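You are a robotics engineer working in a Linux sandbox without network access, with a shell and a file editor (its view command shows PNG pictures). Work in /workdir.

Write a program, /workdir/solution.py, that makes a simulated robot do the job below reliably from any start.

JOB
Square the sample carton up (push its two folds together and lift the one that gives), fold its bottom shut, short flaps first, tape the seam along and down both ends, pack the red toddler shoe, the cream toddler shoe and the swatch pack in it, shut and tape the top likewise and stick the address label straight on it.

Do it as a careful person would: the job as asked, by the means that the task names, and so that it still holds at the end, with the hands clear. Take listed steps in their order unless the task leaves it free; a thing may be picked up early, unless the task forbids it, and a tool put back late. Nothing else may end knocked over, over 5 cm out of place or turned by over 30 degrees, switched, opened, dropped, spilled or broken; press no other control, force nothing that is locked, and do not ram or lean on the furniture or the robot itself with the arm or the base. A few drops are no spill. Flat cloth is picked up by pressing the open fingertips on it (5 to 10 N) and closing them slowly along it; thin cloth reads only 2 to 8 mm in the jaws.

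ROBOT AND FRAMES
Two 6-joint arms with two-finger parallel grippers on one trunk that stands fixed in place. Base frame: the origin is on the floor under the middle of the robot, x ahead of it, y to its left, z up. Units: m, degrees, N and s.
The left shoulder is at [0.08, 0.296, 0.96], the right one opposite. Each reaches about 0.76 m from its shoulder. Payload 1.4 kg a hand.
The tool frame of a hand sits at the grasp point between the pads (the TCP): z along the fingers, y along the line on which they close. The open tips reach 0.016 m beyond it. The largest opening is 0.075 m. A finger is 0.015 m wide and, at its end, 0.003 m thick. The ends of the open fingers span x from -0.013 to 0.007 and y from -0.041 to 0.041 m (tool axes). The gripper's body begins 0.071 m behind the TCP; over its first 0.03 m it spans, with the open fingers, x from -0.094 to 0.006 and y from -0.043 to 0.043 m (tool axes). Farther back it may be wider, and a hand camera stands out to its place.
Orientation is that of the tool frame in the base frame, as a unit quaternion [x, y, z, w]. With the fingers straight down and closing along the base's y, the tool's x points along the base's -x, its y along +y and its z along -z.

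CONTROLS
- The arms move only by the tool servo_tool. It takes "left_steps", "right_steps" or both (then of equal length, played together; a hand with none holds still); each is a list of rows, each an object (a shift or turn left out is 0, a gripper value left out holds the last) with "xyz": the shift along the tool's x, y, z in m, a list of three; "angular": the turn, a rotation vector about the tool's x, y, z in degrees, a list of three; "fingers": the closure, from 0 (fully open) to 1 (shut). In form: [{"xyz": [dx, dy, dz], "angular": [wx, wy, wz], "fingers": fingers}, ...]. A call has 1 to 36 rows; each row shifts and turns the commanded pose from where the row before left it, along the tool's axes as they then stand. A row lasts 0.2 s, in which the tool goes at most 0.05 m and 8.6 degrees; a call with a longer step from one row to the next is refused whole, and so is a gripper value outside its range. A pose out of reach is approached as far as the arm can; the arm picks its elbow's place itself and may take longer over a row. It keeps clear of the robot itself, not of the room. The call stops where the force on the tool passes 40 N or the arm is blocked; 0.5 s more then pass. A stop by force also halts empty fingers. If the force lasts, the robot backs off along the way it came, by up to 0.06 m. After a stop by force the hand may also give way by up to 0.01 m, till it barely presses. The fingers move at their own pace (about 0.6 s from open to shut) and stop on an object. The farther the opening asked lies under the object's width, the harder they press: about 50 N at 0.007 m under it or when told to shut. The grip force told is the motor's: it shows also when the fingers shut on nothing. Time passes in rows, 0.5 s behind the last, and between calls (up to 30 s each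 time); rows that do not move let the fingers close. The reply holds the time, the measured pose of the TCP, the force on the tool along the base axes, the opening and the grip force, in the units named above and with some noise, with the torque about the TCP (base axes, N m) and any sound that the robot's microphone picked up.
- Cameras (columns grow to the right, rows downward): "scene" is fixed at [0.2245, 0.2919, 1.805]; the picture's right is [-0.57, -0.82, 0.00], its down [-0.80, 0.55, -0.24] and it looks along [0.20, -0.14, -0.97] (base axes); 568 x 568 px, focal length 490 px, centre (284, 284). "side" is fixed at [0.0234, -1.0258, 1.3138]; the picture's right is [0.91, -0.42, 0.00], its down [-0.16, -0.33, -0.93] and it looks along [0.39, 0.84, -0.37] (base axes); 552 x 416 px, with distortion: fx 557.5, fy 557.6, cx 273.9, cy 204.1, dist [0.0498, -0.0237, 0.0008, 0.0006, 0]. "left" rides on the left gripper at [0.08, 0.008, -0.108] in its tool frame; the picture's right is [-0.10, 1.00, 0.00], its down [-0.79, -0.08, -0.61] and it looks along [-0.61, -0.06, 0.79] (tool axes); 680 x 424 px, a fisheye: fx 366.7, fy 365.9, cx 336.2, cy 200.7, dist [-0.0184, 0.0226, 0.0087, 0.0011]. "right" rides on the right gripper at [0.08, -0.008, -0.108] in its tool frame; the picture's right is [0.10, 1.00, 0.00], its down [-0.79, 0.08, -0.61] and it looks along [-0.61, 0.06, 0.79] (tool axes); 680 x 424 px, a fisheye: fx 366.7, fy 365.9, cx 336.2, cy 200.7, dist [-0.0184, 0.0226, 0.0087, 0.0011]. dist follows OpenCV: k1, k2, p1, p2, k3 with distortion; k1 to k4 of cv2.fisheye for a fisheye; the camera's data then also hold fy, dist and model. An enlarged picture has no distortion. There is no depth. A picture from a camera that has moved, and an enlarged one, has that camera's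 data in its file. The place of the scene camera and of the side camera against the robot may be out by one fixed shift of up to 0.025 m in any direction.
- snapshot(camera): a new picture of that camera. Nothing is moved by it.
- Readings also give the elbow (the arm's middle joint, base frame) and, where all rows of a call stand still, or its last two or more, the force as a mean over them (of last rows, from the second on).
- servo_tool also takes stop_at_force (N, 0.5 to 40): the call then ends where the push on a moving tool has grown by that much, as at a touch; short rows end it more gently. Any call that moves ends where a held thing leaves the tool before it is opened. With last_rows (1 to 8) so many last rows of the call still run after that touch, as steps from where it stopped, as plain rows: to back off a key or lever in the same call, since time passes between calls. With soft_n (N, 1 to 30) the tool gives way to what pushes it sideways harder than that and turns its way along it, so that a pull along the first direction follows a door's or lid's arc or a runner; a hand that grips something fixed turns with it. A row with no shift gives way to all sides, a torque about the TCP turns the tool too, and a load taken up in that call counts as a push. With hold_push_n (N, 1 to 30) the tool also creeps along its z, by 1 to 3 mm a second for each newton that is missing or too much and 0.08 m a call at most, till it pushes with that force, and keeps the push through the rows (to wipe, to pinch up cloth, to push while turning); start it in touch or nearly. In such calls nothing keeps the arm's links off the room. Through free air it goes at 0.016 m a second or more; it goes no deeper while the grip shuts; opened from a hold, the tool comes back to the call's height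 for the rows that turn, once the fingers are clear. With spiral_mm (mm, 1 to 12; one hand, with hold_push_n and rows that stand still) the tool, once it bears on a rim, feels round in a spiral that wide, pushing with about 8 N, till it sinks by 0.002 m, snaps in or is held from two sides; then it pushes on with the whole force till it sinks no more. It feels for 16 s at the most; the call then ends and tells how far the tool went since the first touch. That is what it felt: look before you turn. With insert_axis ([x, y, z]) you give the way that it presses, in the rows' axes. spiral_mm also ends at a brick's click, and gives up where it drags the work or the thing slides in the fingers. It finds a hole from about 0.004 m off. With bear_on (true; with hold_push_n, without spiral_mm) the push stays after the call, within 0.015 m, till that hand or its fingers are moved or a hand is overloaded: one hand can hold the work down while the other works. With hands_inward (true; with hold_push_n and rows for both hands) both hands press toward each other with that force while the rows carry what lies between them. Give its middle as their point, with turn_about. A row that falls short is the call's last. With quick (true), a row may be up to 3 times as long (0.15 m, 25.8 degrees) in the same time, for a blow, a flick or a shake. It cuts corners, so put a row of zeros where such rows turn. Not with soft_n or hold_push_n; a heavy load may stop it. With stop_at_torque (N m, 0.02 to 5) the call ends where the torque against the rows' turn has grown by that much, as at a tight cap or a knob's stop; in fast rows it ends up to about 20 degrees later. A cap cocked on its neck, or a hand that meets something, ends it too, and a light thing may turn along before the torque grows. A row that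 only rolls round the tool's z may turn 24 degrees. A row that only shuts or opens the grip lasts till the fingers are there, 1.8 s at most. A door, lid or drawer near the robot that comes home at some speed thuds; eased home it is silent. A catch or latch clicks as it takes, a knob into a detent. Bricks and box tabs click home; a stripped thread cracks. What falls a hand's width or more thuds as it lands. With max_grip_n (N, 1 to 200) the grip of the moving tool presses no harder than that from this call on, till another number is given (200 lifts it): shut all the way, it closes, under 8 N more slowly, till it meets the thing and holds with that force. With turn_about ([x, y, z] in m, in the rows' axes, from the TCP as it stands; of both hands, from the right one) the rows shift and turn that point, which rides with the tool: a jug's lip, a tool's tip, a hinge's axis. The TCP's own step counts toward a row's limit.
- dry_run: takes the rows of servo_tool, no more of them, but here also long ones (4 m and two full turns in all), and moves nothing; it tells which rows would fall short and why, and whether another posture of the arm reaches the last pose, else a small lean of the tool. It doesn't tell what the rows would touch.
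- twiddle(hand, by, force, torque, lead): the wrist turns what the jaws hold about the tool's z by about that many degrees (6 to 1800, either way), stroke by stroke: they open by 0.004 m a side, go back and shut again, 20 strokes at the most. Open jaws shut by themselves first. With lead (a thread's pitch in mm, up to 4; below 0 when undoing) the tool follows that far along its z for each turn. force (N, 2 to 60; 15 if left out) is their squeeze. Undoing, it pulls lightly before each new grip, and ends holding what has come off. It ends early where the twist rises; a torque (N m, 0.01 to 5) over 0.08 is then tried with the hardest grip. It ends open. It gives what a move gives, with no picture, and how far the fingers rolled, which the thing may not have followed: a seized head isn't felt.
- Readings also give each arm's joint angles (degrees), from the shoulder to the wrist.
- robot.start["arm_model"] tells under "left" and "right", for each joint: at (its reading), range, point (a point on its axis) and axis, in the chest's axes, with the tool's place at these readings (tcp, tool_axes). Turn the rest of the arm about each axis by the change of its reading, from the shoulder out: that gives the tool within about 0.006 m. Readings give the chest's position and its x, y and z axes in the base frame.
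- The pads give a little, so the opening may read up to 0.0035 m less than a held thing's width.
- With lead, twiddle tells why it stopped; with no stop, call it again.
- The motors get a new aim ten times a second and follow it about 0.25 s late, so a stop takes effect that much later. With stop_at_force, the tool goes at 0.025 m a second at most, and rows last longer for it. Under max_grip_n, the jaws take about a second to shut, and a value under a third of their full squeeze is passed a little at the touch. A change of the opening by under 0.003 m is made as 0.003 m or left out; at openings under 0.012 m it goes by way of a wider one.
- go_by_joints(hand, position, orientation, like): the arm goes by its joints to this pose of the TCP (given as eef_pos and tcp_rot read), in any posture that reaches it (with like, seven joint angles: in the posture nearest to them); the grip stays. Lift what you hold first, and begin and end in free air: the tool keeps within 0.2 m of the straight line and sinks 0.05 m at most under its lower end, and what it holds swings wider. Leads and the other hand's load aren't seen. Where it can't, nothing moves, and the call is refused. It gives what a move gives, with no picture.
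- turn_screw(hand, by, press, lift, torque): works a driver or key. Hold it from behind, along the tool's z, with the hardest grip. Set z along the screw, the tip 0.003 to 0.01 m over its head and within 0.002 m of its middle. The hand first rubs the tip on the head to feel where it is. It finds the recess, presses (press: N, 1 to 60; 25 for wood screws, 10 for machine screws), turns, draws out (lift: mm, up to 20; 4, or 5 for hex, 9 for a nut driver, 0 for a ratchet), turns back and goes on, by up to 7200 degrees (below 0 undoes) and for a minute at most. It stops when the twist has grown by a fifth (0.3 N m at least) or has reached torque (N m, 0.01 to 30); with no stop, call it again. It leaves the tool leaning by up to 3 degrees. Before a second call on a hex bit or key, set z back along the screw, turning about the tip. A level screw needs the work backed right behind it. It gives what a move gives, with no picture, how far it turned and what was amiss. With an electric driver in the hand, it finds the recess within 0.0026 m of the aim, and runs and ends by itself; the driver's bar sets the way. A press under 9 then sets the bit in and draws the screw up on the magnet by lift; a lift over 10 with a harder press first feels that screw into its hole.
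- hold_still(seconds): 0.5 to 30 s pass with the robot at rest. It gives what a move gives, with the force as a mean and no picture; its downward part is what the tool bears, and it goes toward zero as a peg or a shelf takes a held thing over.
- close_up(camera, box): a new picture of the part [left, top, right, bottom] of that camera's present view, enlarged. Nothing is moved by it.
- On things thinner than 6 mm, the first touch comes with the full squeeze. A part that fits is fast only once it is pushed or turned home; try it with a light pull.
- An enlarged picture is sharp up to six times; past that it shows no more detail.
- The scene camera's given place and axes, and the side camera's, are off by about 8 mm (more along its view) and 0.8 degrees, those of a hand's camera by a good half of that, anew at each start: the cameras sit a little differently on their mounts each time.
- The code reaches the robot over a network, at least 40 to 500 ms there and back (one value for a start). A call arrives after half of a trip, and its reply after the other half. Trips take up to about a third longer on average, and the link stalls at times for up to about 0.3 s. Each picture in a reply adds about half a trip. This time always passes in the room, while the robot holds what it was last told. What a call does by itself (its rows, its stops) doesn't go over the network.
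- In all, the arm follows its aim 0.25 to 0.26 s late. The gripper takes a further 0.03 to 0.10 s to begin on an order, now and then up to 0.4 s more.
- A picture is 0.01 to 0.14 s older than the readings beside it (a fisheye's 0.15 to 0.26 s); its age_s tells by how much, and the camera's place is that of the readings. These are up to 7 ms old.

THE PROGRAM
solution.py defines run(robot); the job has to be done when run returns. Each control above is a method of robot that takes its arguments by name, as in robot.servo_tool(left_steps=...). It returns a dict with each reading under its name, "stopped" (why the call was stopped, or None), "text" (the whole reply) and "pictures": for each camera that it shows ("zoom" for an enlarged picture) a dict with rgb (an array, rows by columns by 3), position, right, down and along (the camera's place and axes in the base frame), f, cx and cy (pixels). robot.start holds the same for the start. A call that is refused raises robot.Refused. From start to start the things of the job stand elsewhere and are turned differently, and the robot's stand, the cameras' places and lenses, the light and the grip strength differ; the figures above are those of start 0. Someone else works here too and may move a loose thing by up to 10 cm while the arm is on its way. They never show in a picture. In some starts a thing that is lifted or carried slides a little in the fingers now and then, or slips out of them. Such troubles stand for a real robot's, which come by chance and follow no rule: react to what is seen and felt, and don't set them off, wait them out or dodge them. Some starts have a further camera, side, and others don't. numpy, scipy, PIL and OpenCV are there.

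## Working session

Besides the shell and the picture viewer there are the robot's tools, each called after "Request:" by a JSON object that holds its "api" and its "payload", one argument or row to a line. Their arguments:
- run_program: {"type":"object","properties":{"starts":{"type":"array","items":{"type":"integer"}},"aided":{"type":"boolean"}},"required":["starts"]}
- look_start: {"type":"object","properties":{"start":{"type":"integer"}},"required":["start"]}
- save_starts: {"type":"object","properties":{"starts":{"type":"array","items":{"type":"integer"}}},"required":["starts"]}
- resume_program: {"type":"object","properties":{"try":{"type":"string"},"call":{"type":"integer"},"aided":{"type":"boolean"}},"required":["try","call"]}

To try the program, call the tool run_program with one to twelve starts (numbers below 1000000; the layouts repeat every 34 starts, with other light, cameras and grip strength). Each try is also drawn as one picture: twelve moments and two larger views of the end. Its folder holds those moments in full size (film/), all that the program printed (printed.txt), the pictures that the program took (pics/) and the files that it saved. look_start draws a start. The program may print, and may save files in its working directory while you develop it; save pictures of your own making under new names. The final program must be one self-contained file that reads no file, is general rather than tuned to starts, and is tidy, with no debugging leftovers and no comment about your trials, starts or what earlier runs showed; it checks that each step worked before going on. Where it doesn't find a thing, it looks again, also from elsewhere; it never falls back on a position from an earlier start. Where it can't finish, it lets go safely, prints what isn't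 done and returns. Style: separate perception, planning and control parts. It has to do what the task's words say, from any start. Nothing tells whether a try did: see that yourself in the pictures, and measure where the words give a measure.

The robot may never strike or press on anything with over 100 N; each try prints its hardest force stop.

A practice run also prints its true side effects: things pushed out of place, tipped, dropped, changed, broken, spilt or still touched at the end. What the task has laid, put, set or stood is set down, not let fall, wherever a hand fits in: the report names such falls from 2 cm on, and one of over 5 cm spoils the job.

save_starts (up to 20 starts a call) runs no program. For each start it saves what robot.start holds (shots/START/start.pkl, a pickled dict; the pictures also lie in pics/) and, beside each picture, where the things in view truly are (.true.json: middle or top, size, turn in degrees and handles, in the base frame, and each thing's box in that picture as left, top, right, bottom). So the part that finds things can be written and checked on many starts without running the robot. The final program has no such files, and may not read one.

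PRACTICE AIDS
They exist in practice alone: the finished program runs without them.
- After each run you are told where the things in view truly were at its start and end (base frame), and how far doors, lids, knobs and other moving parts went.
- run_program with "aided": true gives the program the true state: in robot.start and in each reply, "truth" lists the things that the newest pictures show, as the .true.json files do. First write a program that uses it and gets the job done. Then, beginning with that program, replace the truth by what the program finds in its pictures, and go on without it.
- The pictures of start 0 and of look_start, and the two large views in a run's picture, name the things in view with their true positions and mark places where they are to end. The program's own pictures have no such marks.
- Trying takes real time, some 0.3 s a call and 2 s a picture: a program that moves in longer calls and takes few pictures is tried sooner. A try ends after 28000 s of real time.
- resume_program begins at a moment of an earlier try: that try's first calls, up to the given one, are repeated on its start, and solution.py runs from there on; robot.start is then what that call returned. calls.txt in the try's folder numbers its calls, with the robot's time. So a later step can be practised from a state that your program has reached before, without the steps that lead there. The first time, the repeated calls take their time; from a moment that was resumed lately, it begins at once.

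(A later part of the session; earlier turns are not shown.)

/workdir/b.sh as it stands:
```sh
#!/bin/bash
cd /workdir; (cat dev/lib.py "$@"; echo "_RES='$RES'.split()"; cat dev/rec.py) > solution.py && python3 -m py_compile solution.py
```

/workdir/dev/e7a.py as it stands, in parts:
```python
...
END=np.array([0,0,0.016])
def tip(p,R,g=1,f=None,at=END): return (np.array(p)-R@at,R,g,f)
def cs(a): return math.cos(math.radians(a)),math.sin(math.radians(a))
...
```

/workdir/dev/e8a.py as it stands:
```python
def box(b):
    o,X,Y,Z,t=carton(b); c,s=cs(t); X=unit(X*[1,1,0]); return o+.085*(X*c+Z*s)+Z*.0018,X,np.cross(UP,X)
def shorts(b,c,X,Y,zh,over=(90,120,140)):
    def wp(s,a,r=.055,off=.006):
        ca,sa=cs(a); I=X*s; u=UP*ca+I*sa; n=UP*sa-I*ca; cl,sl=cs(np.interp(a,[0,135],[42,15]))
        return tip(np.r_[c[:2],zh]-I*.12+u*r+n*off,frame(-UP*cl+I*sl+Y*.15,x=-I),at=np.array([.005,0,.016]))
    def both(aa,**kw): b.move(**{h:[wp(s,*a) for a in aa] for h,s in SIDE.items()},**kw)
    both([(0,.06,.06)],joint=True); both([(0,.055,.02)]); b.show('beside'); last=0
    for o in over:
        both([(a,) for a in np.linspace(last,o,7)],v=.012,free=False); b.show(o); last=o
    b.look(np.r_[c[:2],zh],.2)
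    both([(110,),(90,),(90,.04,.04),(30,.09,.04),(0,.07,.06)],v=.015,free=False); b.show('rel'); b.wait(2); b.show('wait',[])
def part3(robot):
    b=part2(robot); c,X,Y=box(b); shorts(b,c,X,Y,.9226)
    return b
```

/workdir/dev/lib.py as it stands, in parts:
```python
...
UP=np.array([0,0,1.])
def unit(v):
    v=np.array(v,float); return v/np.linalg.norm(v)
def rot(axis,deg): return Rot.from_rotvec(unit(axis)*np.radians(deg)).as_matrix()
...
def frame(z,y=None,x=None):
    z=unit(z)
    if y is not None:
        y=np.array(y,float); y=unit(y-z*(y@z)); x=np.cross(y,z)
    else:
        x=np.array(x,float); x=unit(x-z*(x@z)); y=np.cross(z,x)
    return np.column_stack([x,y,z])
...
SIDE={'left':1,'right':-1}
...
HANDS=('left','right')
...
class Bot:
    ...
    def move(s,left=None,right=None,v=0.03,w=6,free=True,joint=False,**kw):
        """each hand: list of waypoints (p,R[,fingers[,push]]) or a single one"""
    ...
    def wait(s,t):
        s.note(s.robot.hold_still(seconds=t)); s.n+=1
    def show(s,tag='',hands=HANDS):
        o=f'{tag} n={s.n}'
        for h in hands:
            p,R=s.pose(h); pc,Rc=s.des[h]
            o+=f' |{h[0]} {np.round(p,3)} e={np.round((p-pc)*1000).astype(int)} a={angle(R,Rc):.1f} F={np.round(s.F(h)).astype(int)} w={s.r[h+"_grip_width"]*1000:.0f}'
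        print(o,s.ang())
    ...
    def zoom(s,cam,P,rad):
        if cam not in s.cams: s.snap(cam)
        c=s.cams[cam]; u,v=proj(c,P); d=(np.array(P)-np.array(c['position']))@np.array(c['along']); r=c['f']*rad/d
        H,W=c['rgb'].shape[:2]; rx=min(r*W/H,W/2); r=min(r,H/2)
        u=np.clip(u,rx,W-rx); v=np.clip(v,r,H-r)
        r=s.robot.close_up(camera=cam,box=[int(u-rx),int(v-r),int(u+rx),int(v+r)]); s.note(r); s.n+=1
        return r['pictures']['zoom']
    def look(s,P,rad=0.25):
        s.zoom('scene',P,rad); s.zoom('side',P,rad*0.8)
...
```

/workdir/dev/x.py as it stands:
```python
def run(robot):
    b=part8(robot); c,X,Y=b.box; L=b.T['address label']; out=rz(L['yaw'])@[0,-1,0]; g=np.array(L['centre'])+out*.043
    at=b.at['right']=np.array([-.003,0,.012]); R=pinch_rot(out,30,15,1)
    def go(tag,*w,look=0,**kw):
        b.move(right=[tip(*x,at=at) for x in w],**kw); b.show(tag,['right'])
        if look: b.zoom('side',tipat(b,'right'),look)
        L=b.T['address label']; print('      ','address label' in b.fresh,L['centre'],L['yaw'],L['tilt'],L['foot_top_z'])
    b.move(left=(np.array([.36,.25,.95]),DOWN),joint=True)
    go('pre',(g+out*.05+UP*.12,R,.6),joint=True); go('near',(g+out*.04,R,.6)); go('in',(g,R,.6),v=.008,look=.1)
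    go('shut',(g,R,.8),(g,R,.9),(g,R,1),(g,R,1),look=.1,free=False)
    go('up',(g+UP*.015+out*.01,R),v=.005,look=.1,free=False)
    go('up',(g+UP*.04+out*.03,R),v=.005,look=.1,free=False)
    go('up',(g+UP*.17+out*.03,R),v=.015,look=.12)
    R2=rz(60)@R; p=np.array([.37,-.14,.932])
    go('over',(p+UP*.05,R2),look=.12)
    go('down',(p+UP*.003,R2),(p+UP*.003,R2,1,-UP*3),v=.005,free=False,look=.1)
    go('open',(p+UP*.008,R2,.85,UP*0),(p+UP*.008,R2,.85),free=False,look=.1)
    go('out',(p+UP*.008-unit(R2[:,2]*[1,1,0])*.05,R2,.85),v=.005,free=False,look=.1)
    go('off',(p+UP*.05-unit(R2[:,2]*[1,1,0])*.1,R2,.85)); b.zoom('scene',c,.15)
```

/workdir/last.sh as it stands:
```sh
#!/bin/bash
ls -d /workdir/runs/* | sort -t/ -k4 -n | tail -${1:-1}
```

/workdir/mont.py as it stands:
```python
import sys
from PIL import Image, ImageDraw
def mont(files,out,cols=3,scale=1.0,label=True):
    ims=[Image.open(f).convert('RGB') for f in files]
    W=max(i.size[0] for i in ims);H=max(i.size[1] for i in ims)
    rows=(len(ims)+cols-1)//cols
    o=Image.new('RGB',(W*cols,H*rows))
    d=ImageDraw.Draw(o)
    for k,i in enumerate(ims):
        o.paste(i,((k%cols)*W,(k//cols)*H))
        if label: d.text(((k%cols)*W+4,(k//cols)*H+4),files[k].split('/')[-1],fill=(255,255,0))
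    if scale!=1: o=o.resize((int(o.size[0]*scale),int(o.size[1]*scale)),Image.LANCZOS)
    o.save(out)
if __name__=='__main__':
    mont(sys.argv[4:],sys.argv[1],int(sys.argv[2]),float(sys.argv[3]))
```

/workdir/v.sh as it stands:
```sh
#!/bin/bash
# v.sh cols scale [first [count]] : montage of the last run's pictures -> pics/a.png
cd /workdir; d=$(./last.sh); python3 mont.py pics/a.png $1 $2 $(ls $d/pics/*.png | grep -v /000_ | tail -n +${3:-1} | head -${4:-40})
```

View /workdir/pics/a.png

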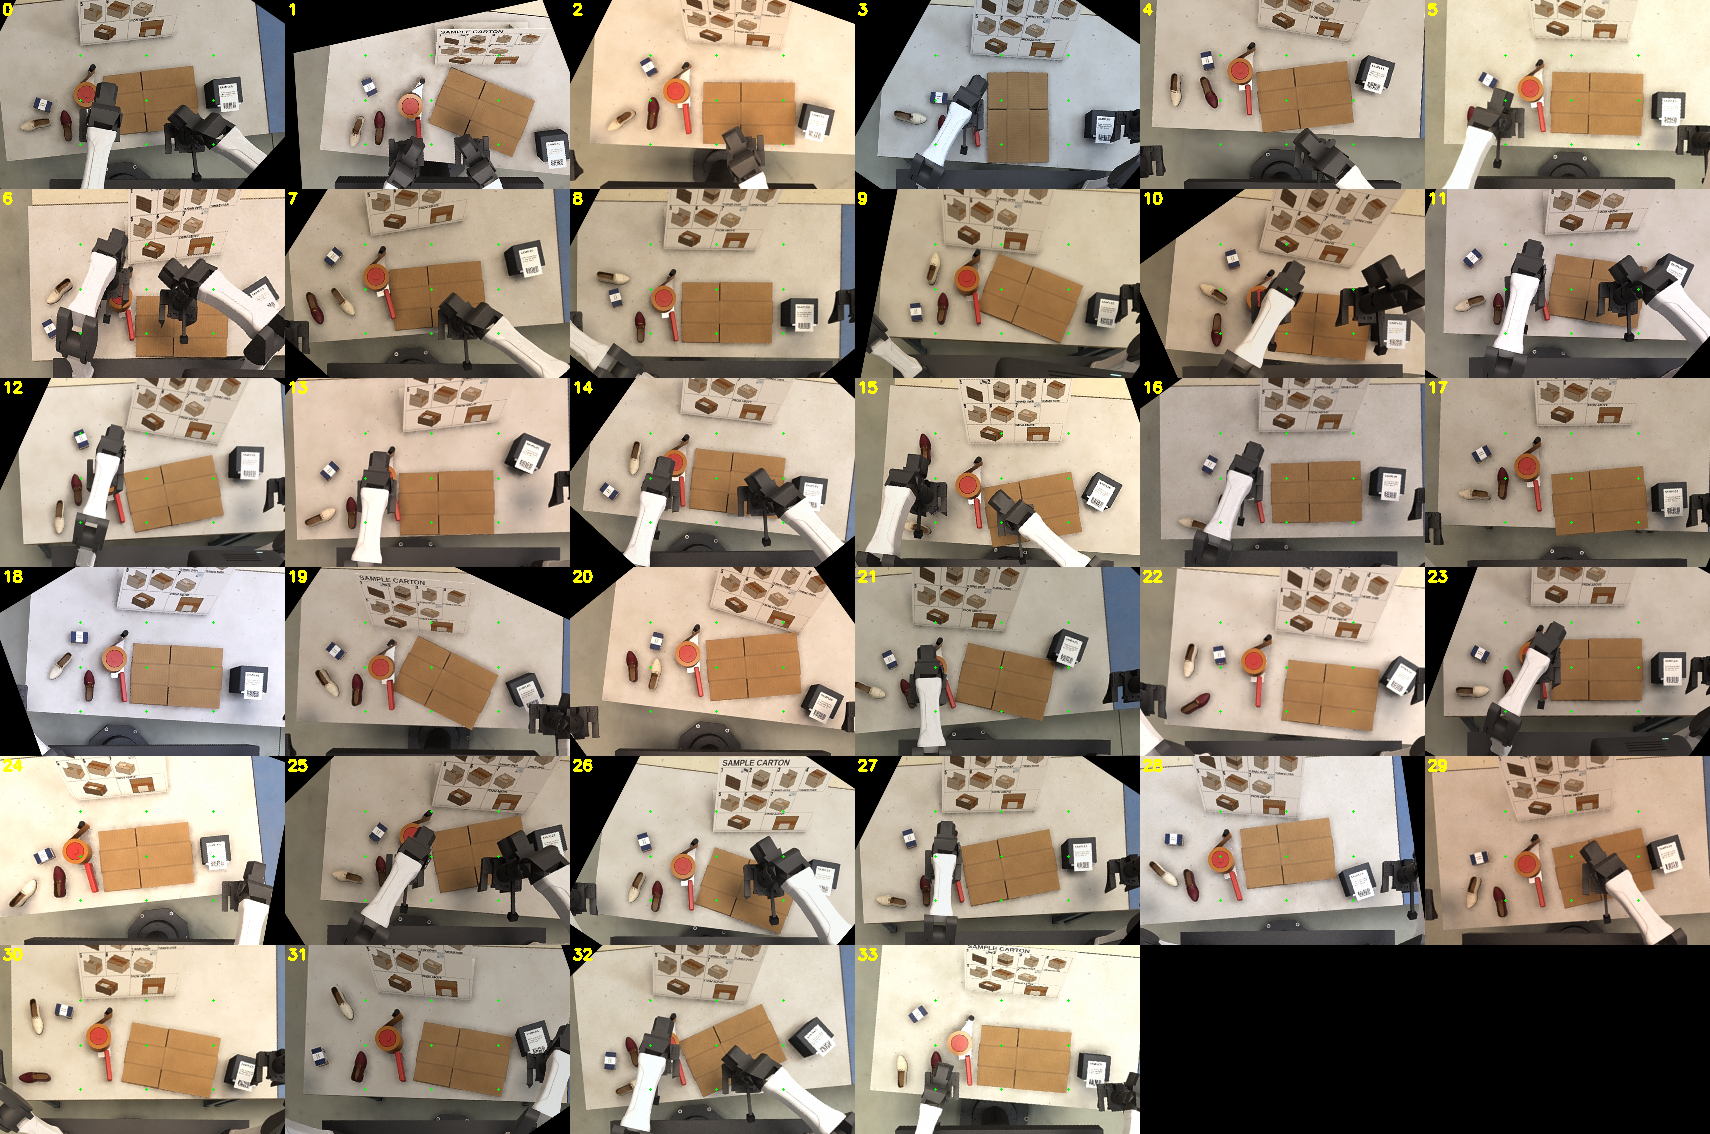

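```bash
cd /workdir; tail -28 runs/033_start5/printed.txt; sed -n 140,156p runs/033_start5/calls.txt | cut -c1-150
```

```text
==== live from call 131
pre n=133 |r [ 0.335 -0.433  0.936] e=[ 1 -1 -2] a=1.3 F=[-1  0  2] w=30 W88 B[101 97 90 90] T[0 0 ? ?]
       True [0.439, -0.43, 0.815] -91.0 0 [0.814, 0.816]
near n=134 |r [ 0.346 -0.431  0.821] e=[2 1 3] a=0.4 F=[0 0 2] w=30 W88 B[101 97 90 90] T[0 0 ? ?]
       True [0.439, -0.43, 0.815] -91.0 0 [0.814, 0.816]
in n=135 |r [ 0.386 -0.431  0.82 ] e=[1 1 2] a=0.5 F=[-1  2  2] w=30 W88 B[101 97 90 90] T[0 0 ? ?]
       True [0.439, -0.43, 0.815] -91.0 0 [0.814, 0.816]
shut n=137 |r [ 0.388 -0.433  0.824] e=[ 4 -1  6] a=1.6 F=[1 1 4] w=0 W88 B[101 97 90 90] T[0 0 ? ?]
       True [0.44, -0.429, 0.822] -89.0 8 [0.815, 0.83]
up n=139 |r [ 0.371 -0.425  0.832] e=[-3  7 -1] a=1.6 F=[ 0 -1 -2] w=0 W88 B[101 97 90 90] T[0 0 ? ?]
       True [0.423, -0.419, 0.825] -88.0 10 [0.815, 0.836]
up n=141 |r [ 0.352 -0.426  0.854] e=[-2  5 -4] a=1.3 F=[ 2 -1 -3] w=0 W88 B[101 97 90 90] T[0 0 ? ?]
       True [0.402, -0.422, 0.836] -88.0 21 [0.815, 0.857]
up n=143 |r [ 0.355 -0.431  0.985] e=[ 1  1 -3] a=0.2 F=[ 2  0 -2] w=0 W88 B[101 97 90 90] T[0 0 ? ?]
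       True [0.4, -0.429, 0.959] -89.0 31 [0.928, 0.989]
over n=145 |r [ 0.364 -0.149  0.988] e=[-3  2  3] a=0.7 F=[-3  1  0] w=0 W88 B[101 97 90 90] T[? 0 1 1]
       True [0.38, -0.1, 0.958] -27.0 30 [0.928, 0.988]
down n=147 |r [ 0.365 -0.149  0.943] e=[-1  3  5] a=1.7 F=[-1 -1  5] w=0 W88 B[101 97 90 90] T[0 0 1 ?]
       True [0.382, -0.093, 0.937] -28.0 10 [0.928, 0.945]
open n=149 |r [ 0.365 -0.148  0.948] e=[-2  3  4] a=1.6 F=[ 0  0 -1] w=11 W88 B[101 97 90 90] T[0 0 1 ?]
       True [0.382, -0.094, 0.935] -28.0 8 [0.928, 0.942]
out n=151 |r [ 0.366 -0.202  0.945] e=[ 0 -1  2] a=0.3 F=[-3  2  0] w=11 W88 B[101 97 90 90] T[0 0 1 ?]
       True [0.38, -0.148, 0.933] -28.0 9 [0.928, 0.938]
   ! limit right [ 0.  0.  0. 16.  0.  0.]
off n=153 |r [ 0.396 -0.262  0.952] e=[ 31 -11 -33] a=16.3 F=[-2  2  0] w=11 W88 B[101 97 90 90] T[0 0 ? ?]
       True [0.414, -0.21, 0.939] -28.0 25 [0.922, 0.957]
140 303.9 s close_up
141 306.5 s servo_tool
142 306.6 s close_up
143 309.6 s servo_tool
144 309.8 s close_up
145 312.9 s servo_tool
146 313.1 s close_up
147 316.4 s servo_tool
148 316.6 s close_up
149 318.1 s servo_tool
150 318.3 s close_up
151 321.4 s servo_tool
152 321.6 s close_up
153 323.3 s servo_tool
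154 323.5 s close_up
```

```bash
cd /workdir; python3 - <<'E'
s=open('dev/x.py').read()
i=s.index("    go('open'")
s=s[:i]+'''    L=b.T['address label']; m=np.array(L['centre']); m[2]=.93; b.at['left']=END; Rl=frame([.1,-.5,-1],x=[0,1,0])
    def lgo(tag,*w,look=0,**kw):
        b.move(left=[tip(x[0],Rl,1,x[1]) for x in w],**kw); b.show(tag,['left'])
        if look: b.zoom('side',m,look)
        L=b.T['address label']; print('      ','address label' in b.fresh,L['centre'],L['yaw'],L['tilt'],L['foot_top_z'])
    O=UP*0; e=m+[.004,.01,0]
    lgo('over',(e+UP*.04+[0,.1,0],O),(e+UP*.03,O))
    lgo('p0',(e+UP*.002,O),v=.005,free=False)
    lgo('p3',(e,-UP*3),free=False)
    lgo('p6',(e,-UP*6),free=False,look=.1)
    go('open',(p+UP*.008,R2,.85,UP*0),(p+UP*.008,R2,.85),free=False)
    for d in (.01,.02,.035,.05): go('out',(p+UP*.008-unit(R2[:,2]*[1,1,0])*d,R2,.85),v=.005,free=False,look=.1*(d in(.02,.05)))
    lgo('up',(e,O),(e+UP*.03,O),v=.005,free=False,look=.1)
    b.zoom('scene',c,.15)
'''
open('dev/x.py','w').write(s)
E
RES="runs/033_start5 148" ./b.sh dev/pl.py dev/e7a.py dev/e8a.py dev/e9a.py dev/e10a.py dev/e11a.py dev/x.py; python3 an/fake.py | grep -E '!|Error|sim'
```

```text
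sim time 20.400000000000034
```

Request:
{"api": "resume_program", "payload": {
  "try": "033_start5",
  "call": 148,
  "aided": true
}}

```text
start 5: the program ran to its end; ended at 339 s after 15 calls; force stops 0; side effects: none; picture: runs/034_start5/film.png
truly, at the start (base frame, m): sample carton middle [0.483, -0.041, 0.742], turned -91.0 degrees; toddler shoe middle [0.395, 0.424, 0.762], turned 2.0 degrees; sample carton inside top [0.439, -0.04, 0.828], turned -91.0 degrees; toddler shoe middle [0.384, 0.321, 0.763], turned 11.0 degrees; swatch pack middle [0.578, 0.352, 0.752], turned 60.0 degrees; address label middle [0.439, -0.43, 0.815], turned -91.0 degrees; label feeder middle [0.465, -0.43, 0.777], turned -91.0 degrees; red tape gun middle [0.502, 0.148, 0.769], turned 9.0 degrees; sample carton left bottom flap middle [0.394, -0.003, 0.749], turned to 0.0 degrees (shut 90.0, open 0.0); sample carton right bottom flap middle [0.388, -0.243, 0.745], turned to -0.0 degrees (shut 90.0, open 0.0); sample carton back bottom flap middle [0.385, -0.208, 0.752], turned to 0.0 degrees (shut 90.0, open 0.0); sample carton front bottom flap middle [0.389, -0.038, 0.742], turned to 0.0 degrees (shut 90.0, open 0.0); sample carton left wall middle [0.484, -0.006, 0.749], turned to 2.0 degrees (shut 90.0, open 0.0); sample carton right wall middle [0.478, -0.246, 0.745], turned to 2.0 degrees (shut 90.0, open 0.0); sample carton back wall middle [0.479, -0.211, 0.752], turned to 178.0 degrees (shut 90.0, open 0.0); sample carton left top flap middle [0.574, -0.008, 0.749], turned to 0.0 degrees (shut 90.0, open 0.0)
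truly, at the end (base frame, m): sample carton middle [0.317, -0.05, 0.876], turned -97.0 degrees; toddler shoe middle [0.395, 0.424, 0.762], turned 2.0 degrees; sample carton inside top [0.403, -0.061, 0.921], turned -97.0 degrees; toddler shoe middle [0.384, 0.321, 0.763], turned 11.0 degrees; swatch pack middle [0.578, 0.352, 0.752], turned 60.0 degrees; address label middle [0.383, -0.094, 0.929], turned -29.0 degrees; sample carton front bottom flap middle [0.359, -0.056, 0.927], turned to 90.5 degrees (shut 90.0, open 0.0); sample carton right wall middle [0.387, -0.185, 0.876], turned to 87.8 degrees (shut 90.0, open 0.0); sample carton right bottom flap middle [0.394, -0.143, 0.918], turned to 97.3 degrees (shut 90.0, open 0.0); sample carton back bottom flap middle [0.445, -0.073, 0.927], turned to 90.4 degrees (shut 90.0, open 0.0); sample carton left bottom flap middle [0.411, 0.015, 0.915], turned to 100.7 degrees (shut 90.0, open 0.0); sample carton back wall middle [0.488, -0.078, 0.876], turned to 92.2 degrees (shut 90.0, open 0.0); sample carton right top flap middle [0.387, -0.185, 0.787], turned to -0.0 degrees (shut 90.0, open 0.0); sample carton left wall middle [0.418, 0.057, 0.876], turned to 87.8 degrees (shut 90.0, open 0.0); sample carton front top flap middle [0.317, -0.05, 0.783], turned to 0.4 degrees (shut 90.0, open 0.0); sample carton back top flap middle [0.487, -0.078, 0.783], turned to 1.1 degrees (shut 90.0, open 0.0)
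truly, parts that move: sample carton left bottom flap turns from 90 (shut) to 0 (open) degrees: 0 at the start, 0 to 100.7 on the way, 100.7 at the end; sample carton right bottom flap turns from 90 (shut) to 0 (open) degrees: -0 at the start, -0 to 97.3 on the way, 97.3 at the end; sample carton back bottom flap turns from 90 (shut) to 0 (open) degrees: 0 at the start, 0 to 90.4 on the way, 90.4 at the end; sample carton front bottom flap turns from 90 (shut) to 0 (open) degrees: 0 at the start, 0 to 90.5 on the way, 90.5 at the end; sample carton left wall turns from 90 (shut) to 0 (open) degrees: 2 at the start, 2 to 87.8 on the way, 87.8 at the end; sample carton right wall turns from 90 (shut) to 0 (open) degrees: 2 at the start, 2 to 87.8 on the way, 87.8 at the end; sample carton back wall turns from 90 (shut) to 0 (open) degrees: 178 at the start, 92.2 to 178 on the way, 92.2 at the end; sample carton left top flap turns from 90 (shut) to 0 (open) degrees: 0 at the start, 0 to 0 on the way, -0 at the end
==== live from call 148
       True [0.382, -0.093, 0.937] -28.0 10 [0.928, 0.945]
over n=149 |l [ 0.385 -0.076  0.976] e=[0 0 1] a=0.2 F=[-4  4 -3] w=0 W88 B[101 97 90 90] T[? 0 1 1]
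       True [0.382, -0.093, 0.937] -28.0 10 [0.928, 0.945]
p0 n=150 |l [ 0.384 -0.075  0.947] e=[0 1 1] a=0.4 F=[ 4 -3  3] w=0 W88 B[101 97 90 90] T[? 0 1 1]
       True [0.382, -0.093, 0.937] -28.0 10 [0.928, 0.945]
p3 n=151 |l [ 0.384 -0.075  0.947] e=[0 1 2] a=0.4 F=[ 2 -2  7] w=0 W88 B[101 97 90 90] T[? 0 1 1]
       True [0.382, -0.093, 0.937] -28.0 10 [0.928, 0.945]
p6 n=152 |l [ 0.384 -0.074  0.946] e=[0 1 2] a=0.6 F=[ 2 -1  9] w=0 W88 B[101 97 90 90] T[? 0 1 1]
       True [0.382, -0.093, 0.937] -28.0 10 [0.928, 0.945]
open n=154 |r [ 0.366 -0.149  0.948] e=[-1  2  4] a=1.6 F=[ 0 -1 -2] w=11 W88 B[101 97 90 90] T[? 0 1 1]
       True [0.383, -0.094, 0.935] -29.0 0 [0.928, 0.942]
out n=155 |r [ 0.368 -0.162  0.947] e=[1 0 4] a=0.3 F=[-2  2  0] w=11 W88 B[101 97 90 90] T[? 0 1 1]
       True [0.383, -0.094, 0.932] -29.0 0 [0.928, 0.937]
out n=156 |r [ 0.368 -0.171  0.947] e=[1 0 4] a=0.3 F=[-1  2  0] w=11 W88 B[101 97 90 90] T[? 0 1 1]
       True [0.383, -0.094, 0.929] -29.0 0 [0.928, 0.929]
out n=158 |r [ 0.368 -0.186  0.948] e=[1 0 5] a=0.4 F=[-2  2  0] w=11 W88 B[101 97 90 90] T[? 0 0 1]
       True [0.383, -0.094, 0.929] -29.0 0 [0.928, 0.929]
out n=159 |r [ 0.366 -0.202  0.946] e=[ 0 -1  3] a=0.4 F=[-2  2  0] w=11 W88 B[101 97 90 90] T[? 0 0 1]
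       True [0.383, -0.094, 0.929] -29.0 0 [0.928, 0.929]
up n=161 |l [ 0.386 -0.076  0.977] e=[1 0 3] a=0.7 F=[-3  4 -2] w=0 W88 B[101 97 90 90] T[? 0 0 1]
       True [0.383, -0.094, 0.929] -29.0 0 [0.928, 0.929]
```

```bash
cd /workdir; ./v.sh 3 0.6
```

```text
(no output)
```

View /workdir/pics/a.png

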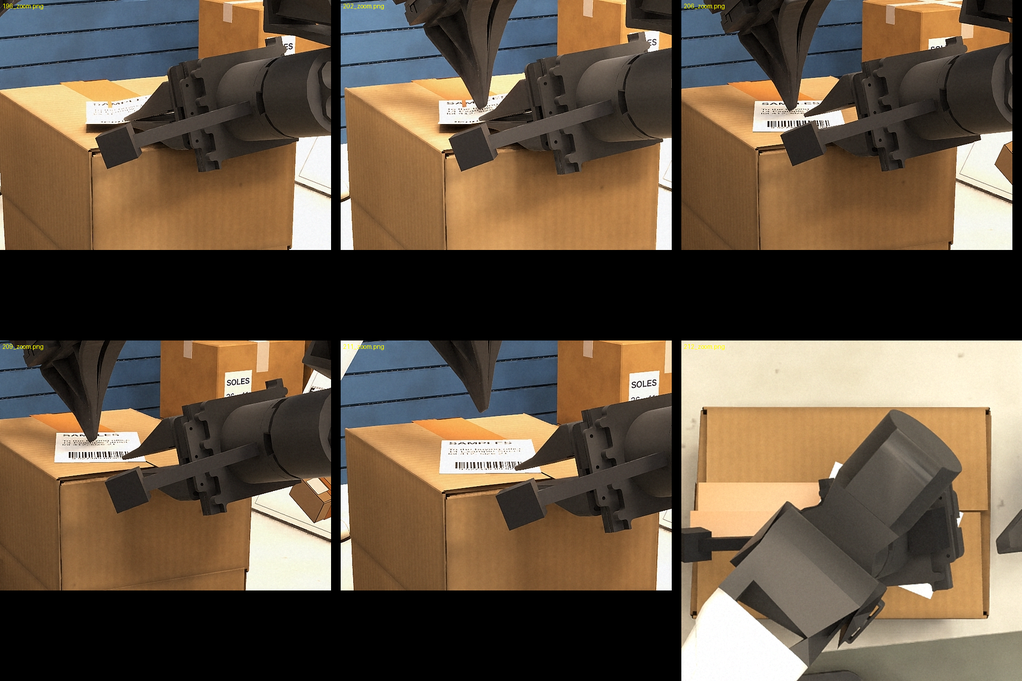

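```bash
cd /workdir; for r in 024 025 026; do echo == $r; sed -E 's/ \|l.*F=(\[[^]]*\]).*\|r.*F=(\[[^]]*\]) w=[0-9]+/ \1 \2/' runs/${r}_start5/printed.txt | cut -c1-110; done
```

```text
== 024
==== live from call 57
wait n=57 W88 B[63 64 -0 -1] T[0 0 ? ?]
140 n=59 [ 0 -2  3] [-1  3  4] W88 B[146 140 -0 -1] T[0 0 1 ?]
held n=60 [-1 -1  2] [0 3 2] W88 B[148 141 -0 -1] T[0 0 1 ?]
rel n=61 [4 0 2] [0 0 0] W88 B[92 89 -0 -1] T[0 0 ? ?]
wait n=62 W88 B[92 89 -0 -1] T[0 0 ? ?]
beside n=65 [-1  0  2] [3 2 1] W88 B[92 89 -0 0] T[? 0 1 1]
(30, 2) n=68 [-7  3  1] [ 8 -1  3] W92 B[91 86 12 17] T[0 ? -0 1]
(60, 3.5) n=69 [-9  2  5] [ 8 -1  5] W92 B[91 86 12 34] T[0 ? -3 6]
(90, 4.5) n=70 [-8  2 14] [ 3 -1  6] W91 B[91 88 2 69] T[? 0 -9 15]
(95, 7) n=71 [-8  3 19] [3 0 5] W89 B[91 90 2 90] T[? 0 -11 18]
rel n=74 [ 1 -2  0] [-3 -1 -2] W88 B[90 90 2 47] T[? 0 -1 6]
held n=76 [0 0 1] [ 0 -1  2] W88 B[90 96 1 47] T[0 0 -1 ?]
rel n=77 [ 3 -2  0] [-4 -1 -2] W88 B[90 89 1 47] T[? 0 -1 6]
      centre [ 0.456 -0.065  0.876] X [-0.11 -0.99  0.  ] Y [-0. -0. -1.]
== 025
==== live from call 57
wait n=57 W88 B[63 64 -0 -1] T[0 0 ? ?]
140 n=59 [-3  0  0] [0 2 3] W88 B[161 156 -0 -1] T[0 0 1 ?]
held n=60 [-2  1  1] [0 3 1] W88 B[165 159 -0 -1] T[0 0 1 ?]
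rel n=61 [4 0 2] [-1  0  0] W88 B[101 97 -0 -1] T[0 0 ? ?]
wait n=62 W88 B[101 97 -0 -1] T[0 0 ? ?]
beside n=65 [1 2 1] [4 2 2] W88 B[101 97 -0 0] T[? 0 1 1]
(30, 2) n=68 [-9  4  2] [8 1 2] W92 B[101 97 13 17] T[? 0 0 1]
(60, 3.5) n=69 [-9  4  6] [ 8 -1  5] W92 B[101 97 30 32] T[0 ? -2 4]
(90, 4.5) n=70 [-6  0  8] [ 2 -1  5] W92 B[101 97 12 79] T[? 0 -4 16]
(95, 7) n=71 [-6  3 14] [2 0 6] W92 B[101 97 12 90] T[? 0 -5 18]
rel n=74 [ 2 -2  1] [-4 -1 -2] W88 B[101 97 12 47] T[? 0 -1 6]
held n=76 [ 0 -1  0] [0 0 2] W88 B[100 97 8 47] T[? 0 0 5]
rel n=77 [ 3 -2  1] [-4 -1 -1] W88 B[100 97 8 47] T[? 0 0 5]
      centre [ 0.452 -0.068  0.876] X [-0.17 -0.99  0.  ] Y [-0. -0. -1.]
== 026
==== live from call 62
wait n=62 W88 B[101 97 -0 -1] T[0 0 ? ?]
beside n=65 [0 0 2] [5 1 1] W88 B[101 97 -0 1] T[? 0 1 1]
(15, 8) n=68 [-9  2  0] [9 1 4] W90 B[101 97 15 24] T[? 0 1 1]
(30, 8.5) n=69 [-7  1  2] [8 1 4] W90 B[101 97 28 38] T[? 0 1 1]
(45, 8) n=70 [-6  2  3] [8 0 4] W89 B[101 97 43 52] T[? 0 1 1]
(60, 7) n=71 [-4  1  5] [6 2 5] W89 B[101 97 57 62] T[? 0 1 1]
(75, 6) n=72 [-2  0  7] [3 1 4] W89 B[101 97 72 74] T[? 0 1 1]
(90, 6) n=73 [-1  0  6] [ 2 -1  6] W89 B[101 97 91 89] T[0 ? 1 0]
rel n=76 [ 2 -1  1] [-4 -1 -2] W89 B[101 97 47 46] T[0 ? 1 1]
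held n=78 [-2  1  8] [ 1 -1  7] W89 B[101 97 91 91] T[? 0 1 0]
rel n=79 [ 2 -1  1] [-3  0 -1] W89 B[101 97 54 54] T[0 ? 1 0]
      centre [ 0.402 -0.06   0.876] X [-0.13 -0.99 -0.  ] Y [-0.  0. -1.]
```

```bash
cd /workdir; cp dev/x.py dev/xlabel.py; cat > dev/x.py <<'E'
def run(robot):
    b=part3(robot); c,X,Y=box(b); zh=.9226
    at=np.array([.005,0,.016]); b.at['left']=b.at['right']=at
    def wp(s,a,f=0,r=.055,off=.004):
        ca,sa=cs(a); I=X*s; u=UP*ca+I*sa; n=UP*sa-I*ca; cl,sl=cs(np.interp(a,[0,135,160],[42,15,8]))
        return tip(np.r_[c[:2],zh]-I*.12+u*r+n*off,frame(-UP*cl+I*sl+Y*.15,x=-I),1,-n*f,at=at)
    def both(aa,**kw): b.move(**{h:[wp(s,*a) for a in aa] for h,s in SIDE.items()},**kw)
    both([(50,0,.055,.02)])
    for k in range(2):
        both([(60,0),(90,2.5),(122,4)],v=.012,free=False); b.show(122)
        b.wait(15+15*k); b.show('held')
        both([(100,2),(80,0),(60,0)],v=.015,free=False); b.show('rel')
    both([(30,0,.09,.04),(0,0,.07,.06)],v=.015,free=False); b.show('rel')
    c,X,Y=box(b); zh=.926
    b.at['left']=b.at['right']=END
    def wp(s,a,f=0,r=.065,off=.006):
        ca,sa=cs(a); I=Y*s; u=UP*ca+I*sa; n=UP*sa-I*ca; cl,sl=cs(42)
        R=rot(X,np.interp(a,[0,90],[30,25] if s>0 else [15,5]))@frame(-UP*cl+X*s*sl,x=-X*s)
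        return tip(np.r_[c[:2],zh]-I*.085+u*r+n*off-X*s*.01,R,1,-n*f)
    b.move(**{h:(b.des[h][0]+UP*.04,None) for h in HANDS})
    both([(0,0,.105,.025)]); both([(0,0,.062,.025)],v=.015); b.show('beside')
    for aa in ([(0,0),(3,3),(8,5.5),(15,8)],[(22,9)],[(30,9.5)],[(45,9)],[(60,7.5)],[(75,6.5)],[(90,6.5)]):
        both(aa,v=.01,free=False); b.show(aa[-1])
    b.look(np.r_[c[:2],zh],.2)
    both([(75,2),(50,0),(30,0),(20,0)],v=.012,free=False); b.show('rel')
E
RES="runs/026_start5 57" ./b.sh dev/pl.py dev/e7a.py dev/e8a.py dev/e9a.py dev/x.py; python3 an/fake.py | grep -E '!|Error|sim'
```

```text
sim time 79.5
```

Request:
{"api": "resume_program", "payload": {
  "try": "026_start5",
  "call": 57,
  "aided": true
}}

```text
start 5: the program ran to its end; ended at 185 s after 21 calls; force stops 0; side effects: parcel front bottom is still touched; parcel back bottom is still touched; picture: runs/035_start5/film.png
truly, at the start (base frame, m): sample carton middle [0.483, -0.041, 0.742], turned -91.0 degrees; toddler shoe middle [0.395, 0.424, 0.762], turned 2.0 degrees; sample carton inside top [0.439, -0.04, 0.828], turned -91.0 degrees; toddler shoe middle [0.384, 0.321, 0.763], turned 11.0 degrees; swatch pack middle [0.578, 0.352, 0.752], turned 60.0 degrees; address label middle [0.439, -0.43, 0.815], turned -91.0 degrees; label feeder middle [0.465, -0.43, 0.777], turned -91.0 degrees; red tape gun middle [0.502, 0.148, 0.769], turned 9.0 degrees; sample carton left bottom flap middle [0.394, -0.003, 0.749], turned to 0.0 degrees (shut 90.0, open 0.0); sample carton right bottom flap middle [0.388, -0.243, 0.745], turned to -0.0 degrees (shut 90.0, open 0.0); sample carton back bottom flap middle [0.385, -0.208, 0.752], turned to 0.0 degrees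 (shut 90.0, open 0.0); sample carton front bottom flap middle [0.389, -0.038, 0.742], turned to 0.0 degrees (shut 90.0, open 0.0); sample carton left wall middle [0.484, -0.006, 0.749], turned to 2.0 degrees (shut 90.0, open 0.0); sample carton right wall middle [0.478, -0.246, 0.745], turned to 2.0 degrees (shut 90.0, open 0.0); sample carton back wall middle [0.479, -0.211, 0.752], turned to 178.0 degrees (shut 90.0, open 0.0); sample carton left top flap middle [0.574, -0.008, 0.749], turned to 0.0 degrees (shut 90.0, open 0.0)
truly, at the end (base frame, m): sample carton middle [0.317, -0.043, 0.876], turned -100.0 degrees; toddler shoe middle [0.395, 0.424, 0.762], turned 2.0 degrees; sample carton inside top [0.403, -0.059, 0.921], turned -100.0 degrees; toddler shoe middle [0.384, 0.321, 0.763], turned 11.0 degrees; swatch pack middle [0.578, 0.352, 0.752], turned 60.0 degrees; address label middle [0.439, -0.43, 0.815], turned -91.0 degrees; sample carton front bottom flap middle [0.32, -0.044, 0.97], turned to 3.1 degrees (shut 90.0, open 0.0); sample carton back bottom flap middle [0.483, -0.073, 0.97], turned to 7.1 degrees (shut 90.0, open 0.0); sample carton right bottom flap middle [0.388, -0.138, 0.936], turned to 72.8 degrees (shut 90.0, open 0.0); sample carton left bottom flap middle [0.417, 0.02, 0.934], turned to 75.4 degrees (shut 90.0, open 0.0); sample carton back wall middle [0.488, -0.074, 0.876], turned to 90.0 degrees (shut 90.0, open 0.0); sample carton left wall middle [0.425, 0.061, 0.876], turned to 90.0 degrees (shut 90.0, open 0.0); sample carton right wall middle [0.381, -0.179, 0.876], turned to 90.0 degrees (shut 90.0, open 0.0); sample carton front top flap middle [0.317, -0.043, 0.783], turned to -0.7 degrees (shut 90.0, open 0.0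); sample carton back top flap middle [0.488, -0.074, 0.783], turned to 0.6 degrees (shut 90.0, open 0.0); sample carton left top flap middle [0.425, 0.061, 0.787], turned to -0.0 degrees (shut 90.0, open 0.0)
truly, parts that move: sample carton left bottom flap turns from 90 (shut) to 0 (open) degrees: 0 at the start, 0 to 124.6 on the way, 75.4 at the end; sample carton right bottom flap turns from 90 (shut) to 0 (open) degrees: -0 at the start, -0 to 120.7 on the way, 72.8 at the end; sample carton back bottom flap turns from 90 (shut) to 0 (open) degrees: 0 at the start, -0.6 to 9.3 on the way, 7.1 at the end; sample carton front bottom flap turns from 90 (shut) to 0 (open) degrees: 0 at the start, -0.4 to 7.9 on the way, 3.1 at the end; sample carton left wall turns from 90 (shut) to 0 (open) degrees: 2 at the start, 2 to 135 on the way, 90 at the end; sample carton right wall turns from 90 (shut) to 0 (open) degrees: 2 at the start, 2 to 135 on the way, 90 at the end; sample carton back wall turns from 90 (shut) to 0 (open) degrees: 178 at the start, 45 to 178 on the way, 90 at the end; sample carton left top flap turns from 90 (shut) to 0 (open) degrees: 0 at the start, 0 to 0 on the way, -0 at the end
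0 ? 1 1]
held n=60 |l [0.398 0.02  0.912] e=[ 0  7 -2] a=1.9 F=[-2  1  2] w=0 |r [ 0.401 -0.137  0.911] e=[-2 -7 -2] a=1.4 F=[0 1 4] w=0 W88 B[124 120 -0 -1] T[0 ? 1 1]
rel n=61 |l [0.401 0.018 0.968] e=[ 3 -1 -1] a=0.5 F=[ 2 -3  0] w=0 |r [ 0.404 -0.139  0.972] e=[ 1 -2  2] a=0.4 F=[-1  0 -2] w=0 W88 B[75 72 -0 -1] T[0 ? 1 1]
122 n=62 |l [0.397 0.02  0.91 ] e=[-1  7 -4] a=1.8 F=[-2  1  2] w=0 |r [ 0.401 -0.138  0.911] e=[-2 -8 -3] a=1.4 F=[0 1 2] w=0 W88 B[125 121 -0 -1] T[0 ? 1 1]
held n=63 |l [0.397 0.02  0.91 ] e=[-1  7 -4] a=1.9 F=[-2  1  1] w=0 |r [ 0.401 -0.138  0.911] e=[-2 -8 -2] a=1.3 F=[1 0 4] w=0 W88 B[125 121 -0 -1] T[0 ? 1 1]
rel n=64 |l [0.4   0.018 0.968] e=[ 2 -2 -1] a=0.3 F=[ 2 -2  1] w=0 |r [ 0.404 -0.138  0.972] e=[ 1 -2  2] a=0.3 F=[ 0  1 -2] w=0 W88 B[75 73 -0 -1] T[0 ? 1 1]
rel n=65 |l [0.396 0.128 1.007] e=[1 0 0] a=0.3 F=[4 0 2] w=0 |r [ 0.405 -0.247  1.009] e=[-1 -2  1] a=0.3 F=[0 1 1] w=0 W88 B[75 73 -0 -1] T[0 ? 1 ?]
beside n=68 |l [ 0.289 -0.04   0.998] e=[1 2 0] a=0.7 F=[-1  0  2] w=0 |r [ 0.511 -0.076  0.998] e=[ 0  0 -2] a=0.1 F=[4 1 0] w=0 W88 B[75 73 -0 0] T[0 ? 1 1]
(15, 8) n=69 |l [ 0.317 -0.034  0.999] e=[-7  6 -2] a=1.6 F=[-13   4   4] w=0 |r [ 0.48  -0.081  0.998] e=[ 4 -5 -3] a=0.7 F=[14  0  4] w=0 W90 B[75 73 8 9] T[0 ? 1 0]
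(22, 9) n=70 |l [ 0.319 -0.036  0.995] e=[-13   4  -4] a=2.8 F=[-14   4   5] w=0 |r [ 0.482 -0.082  0.998] e=[13 -5 -2] a=2.8 F=[16 -2  4] w=0 W90 B[75 73 8 9] T[0 ? -0 2]
(30, 9.5) n=71 |l [ 0.32  -0.038  0.987] e=[-21   2  -9] a=4.9 F=[-16   3   5] w=0 |r [ 0.482 -0.083  0.998] e=[22 -5  1] a=5.0 F=[16 -1  5] w=0 W90 B[75 73 8 9] T[0 ? -0 2]
(45, 9) n=72 |l [ 0.318 -0.04   0.965] e=[-37  -1 -22] a=9.2 F=[-15   2   5] w=0 |r [ 0.482 -0.085  0.998] e=[36 -7 10] a=9.0 F=[15 -2  6] w=0 W90 B[76 73 8 9] T[0 ? 0 1]
(60, 7.5) n=73 |l [ 0.316 -0.039  0.949] e=[-50   0 -25] a=12.4 F=[-16   2   7] w=0 |r [ 0.483 -0.084  0.998] e=[49 -6 22] a=12.8 F=[14 -2  9] w=0 W90 B[76 74 6 9] T[0 ? -0 1]
(75, 6.5) n=74 |l [ 0.321 -0.039  0.948] e=[-53  -1 -12] a=11.5 F=[-15   3  15] w=0 |r [ 0.49  -0.085  0.997] e=[63 -6 37] a=17.5 F=[13 -3 10] w=0 W90 B[76 74 6 9] T[0 ? -4 5]
(90, 6.5) n=75 |l [ 0.334 -0.042  0.945] e=[-44  -4   3] a=9.1 F=[-12   3  20] w=0 |r [ 0.505 -0.086  0.994] e=[81 -8 50] a=22.4 F=[10 -6 13] w=0 W90 B[76 74 4 9] T[0 ? -13 15]
rel n=78 |l [ 0.315 -0.033  0.987] e=[-14   7 -12] a=5.0 F=[ 0 -1  1] w=0 |r [ 0.485 -0.087  1.006] e=[ 15 -10   5] a=4.7 F=[-3 -2 -1] w=0 W90 B[75 73 3 7] T[0 ? -1 1]
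```

```bash
cd /workdir
python3 - <<'E'
import pickle,numpy as np
A=[]
for s in range(34):
    d=pickle.load(open(f'shots/{s}/start.pkl','rb')); m=d['arm_model']
    if s==0: print([k for k in d], type(m['left']), {k:v for k,v in d['pictures']['left'].items() if k!='rgb'})
    j=m['left']['joints'] if isinstance(m['left'],dict) and 'joints' in m['left'] else m['left']
    A.append(list(d['chest position'])+list(np.array(d['chest axes'])[0])+list(j[0]['point'])+list(d['pictures']['scene']['position'])+[d['pictures']['scene']['f'],'dist' in d['pictures']['scene'],d['left_eef_pos'][2],d['right_eef_pos'][2]])
A=np.array(A,float); np.set_printoptions(suppress=True,precision=3,linewidth=150); print(A.min(0)); print(A.max(0))
E
sed -n 1,14p runs/019_start5/printed.txt | cut -c1-170
```

```text
['stopped', 'text', 'time', 'left_eef_pos', 'left_tcp_rot', 'left_contact_force', 'left_wrist_torque', 'left_grip_width', 'left_gripper_force', 'left_joint angles', 'left_elbow', 'right_eef_pos', 'right_tcp_rot', 'right_contact_force', 'right_wrist_torque', 'right_grip_width', 'right_gripper_force', 'right_joint angles', 'right_elbow', 'chest position', 'chest axes', 'pictures', 'arm_model'] <class 'dict'> {'position': array([0.2294, 0.254 , 1.1256]), 'right': array([0.1012, 0.9949, 0.0014]), 'down': array([ 0.7854, -0.0807,  0.6136]), 'along': array([ 0.6106, -0.061 , -0.7896]), 'f': 366.7, 'cx': 336.2, 'cy': 200.7, 'fy': 365.9, 'dist': array([-0.0184,  0.0226,  0.0087,  0.0011]), 'model': 'fisheye', 'age_s': 0.241}
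 n=4 |l [0.485 0.08  0.757] e=[3 0 3] a=1.5 F=[1 4 4] w=0 |r [ 0.474 -0.335  0.755] e=[-1  4 -1] a=0.9 F=[ 3 -6  2] w=0 W2 B[0 0 0 0] T[0 ? ? ?]
16 n=6 |l [0.485 0.077 0.758] e=[ 2 -4  4] a=1.4 F=[ 2 13  0] w=0 |r [ 0.476 -0.331  0.778] e=[0 4 3] a=1.4 F=[  1 -16  -1] w=0 W2 B[0 0 0 0] T[0 ? ? ?]
20 n=7 |l [0.485 0.076 0.758] e=[ 2 -5  4] a=1.3 F=[ 0 17  0] w=0 |r [ 0.474 -0.328  0.779] e=[-1  6  3] a=1.8 F=[  0 -18   0] w=0 W10 B[0 0 0 0] T[0 ? ? ?]
30 n=8 |l [0.486 0.078 0.759] e=[ 3 -3  4] a=1.3 F=[ 3 11 -1] w=0 |r [ 0.475 -0.309  0.84 ] e=[-1  1  3] a=1.4 F=[ -1 -13   4] w=0 W32 B[0 0 0 0] T[0 ? ? ?]
80 n=9 |l [0.486 0.081 0.758] e=[3 0 4] a=1.0 F=[ 2  0 -1] w=0 |r [ 0.478 -0.196  0.921] e=[ 0 -4  2] a=0.3 F=[-3 -3  0] w=0 W84 B[0 0 0 0] T[0 ? ? 0]
15 n=10 |l [0.487 0.082 0.757] e=[4 2 3] a=1.2 F=[3 0 0] w=0 |r [ 0.473 -0.333  0.798] e=[-2 -6  2] a=0.8 F=[0 1 2] w=0 W18 B[0 0 0 0] T[0 ? ? ?]
low n=11 |l [0.486 0.083 0.757] e=[ 3 -3  3] a=1.3 F=[ 3 -2  0] w=0 |r [ 0.482 -0.344  0.79 ] e=[ 1 -2  2] a=0.5 F=[-3  1  0] w=0 W18 B[0 0 0 ?] T[0 ? ? 0]
55 n=12 |l [0.483 0.081 0.759] e=[  0  11 -10] a=2.3 F=[-1  4 -2] w=0 |r [ 0.485 -0.278  0.872] e=[  2 -12   1] a=2.1 F=[-2 -4  2] w=0 W52 B[0 0 0 0] T[0 ? ? 0]
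90 n=13 |l [ 0.481 -0.032  0.766] e=[ 0  5 -2] a=1.1 F=[-4  4  0] w=0 |r [ 0.482 -0.296  0.913] e=[ 1 -2  5] a=0.1 F=[-4 -4  1] w=0 W92 B[0 0 0 0] T[0 ? 0 0]
97 n=14 |l [ 0.479 -0.032  0.764] e=[-2  2 -4] a=0.9 F=[ 2  1 -2] w=0 |r [ 0.483 -0.273  0.912] e=[1 0 5] a=0.2 F=[-4 -2  2] w=0 W100 B[0 0 0 0] T[0 ? 0 0]
top n=17 |l [ 0.479 -0.032  0.764] e=[-2  2 -3] a=0.7 F=[ 2  0 -2] w=0 |r [ 0.483 -0.273  0.912] e=[0 0 0] a=0.3 F=[-4 -3  1] w=0 W100 B[0 0 0 0] T[0 0 ? 0]
left out n=18 |l [0.484 0.142 0.879] e=[ 1  2 -6] a=0.8 F=[ 0 -1 -2] w=0 |r [ 0.483 -0.273  0.912] e=[0 0 0] a=0.3 F=[-4 -2  2] w=0 W97 B[0 0 ? 0] T[0 0 ? 0]
125 n=19 |l [0.483 0.142 0.878] e=[ 0  2 -6] a=0.9 F=[-1  0 -2] w=0 |r [ 0.485 -0.191  0.882] e=[ 1 -1  1] a=0.3 F=[-2 -2  2] w=0 W127 B[? 0 ? 0] T[0 0 0 0]
140 n=20 |l [0.483 0.142 0.878] e=[ 0  2 -6] a=0.9 F=[ 0  0 -2] w=0 |r [ 0.485 -0.172  0.861] e=[ -1 -17  13] a=3.9 F=[ 2 -1  5] w=0 W135 B[? 0 0 ?] T[0 0 0 0]Traceback (most recent call last):
  File "<stdin>", line 7, in <module>
KeyError: 0
```

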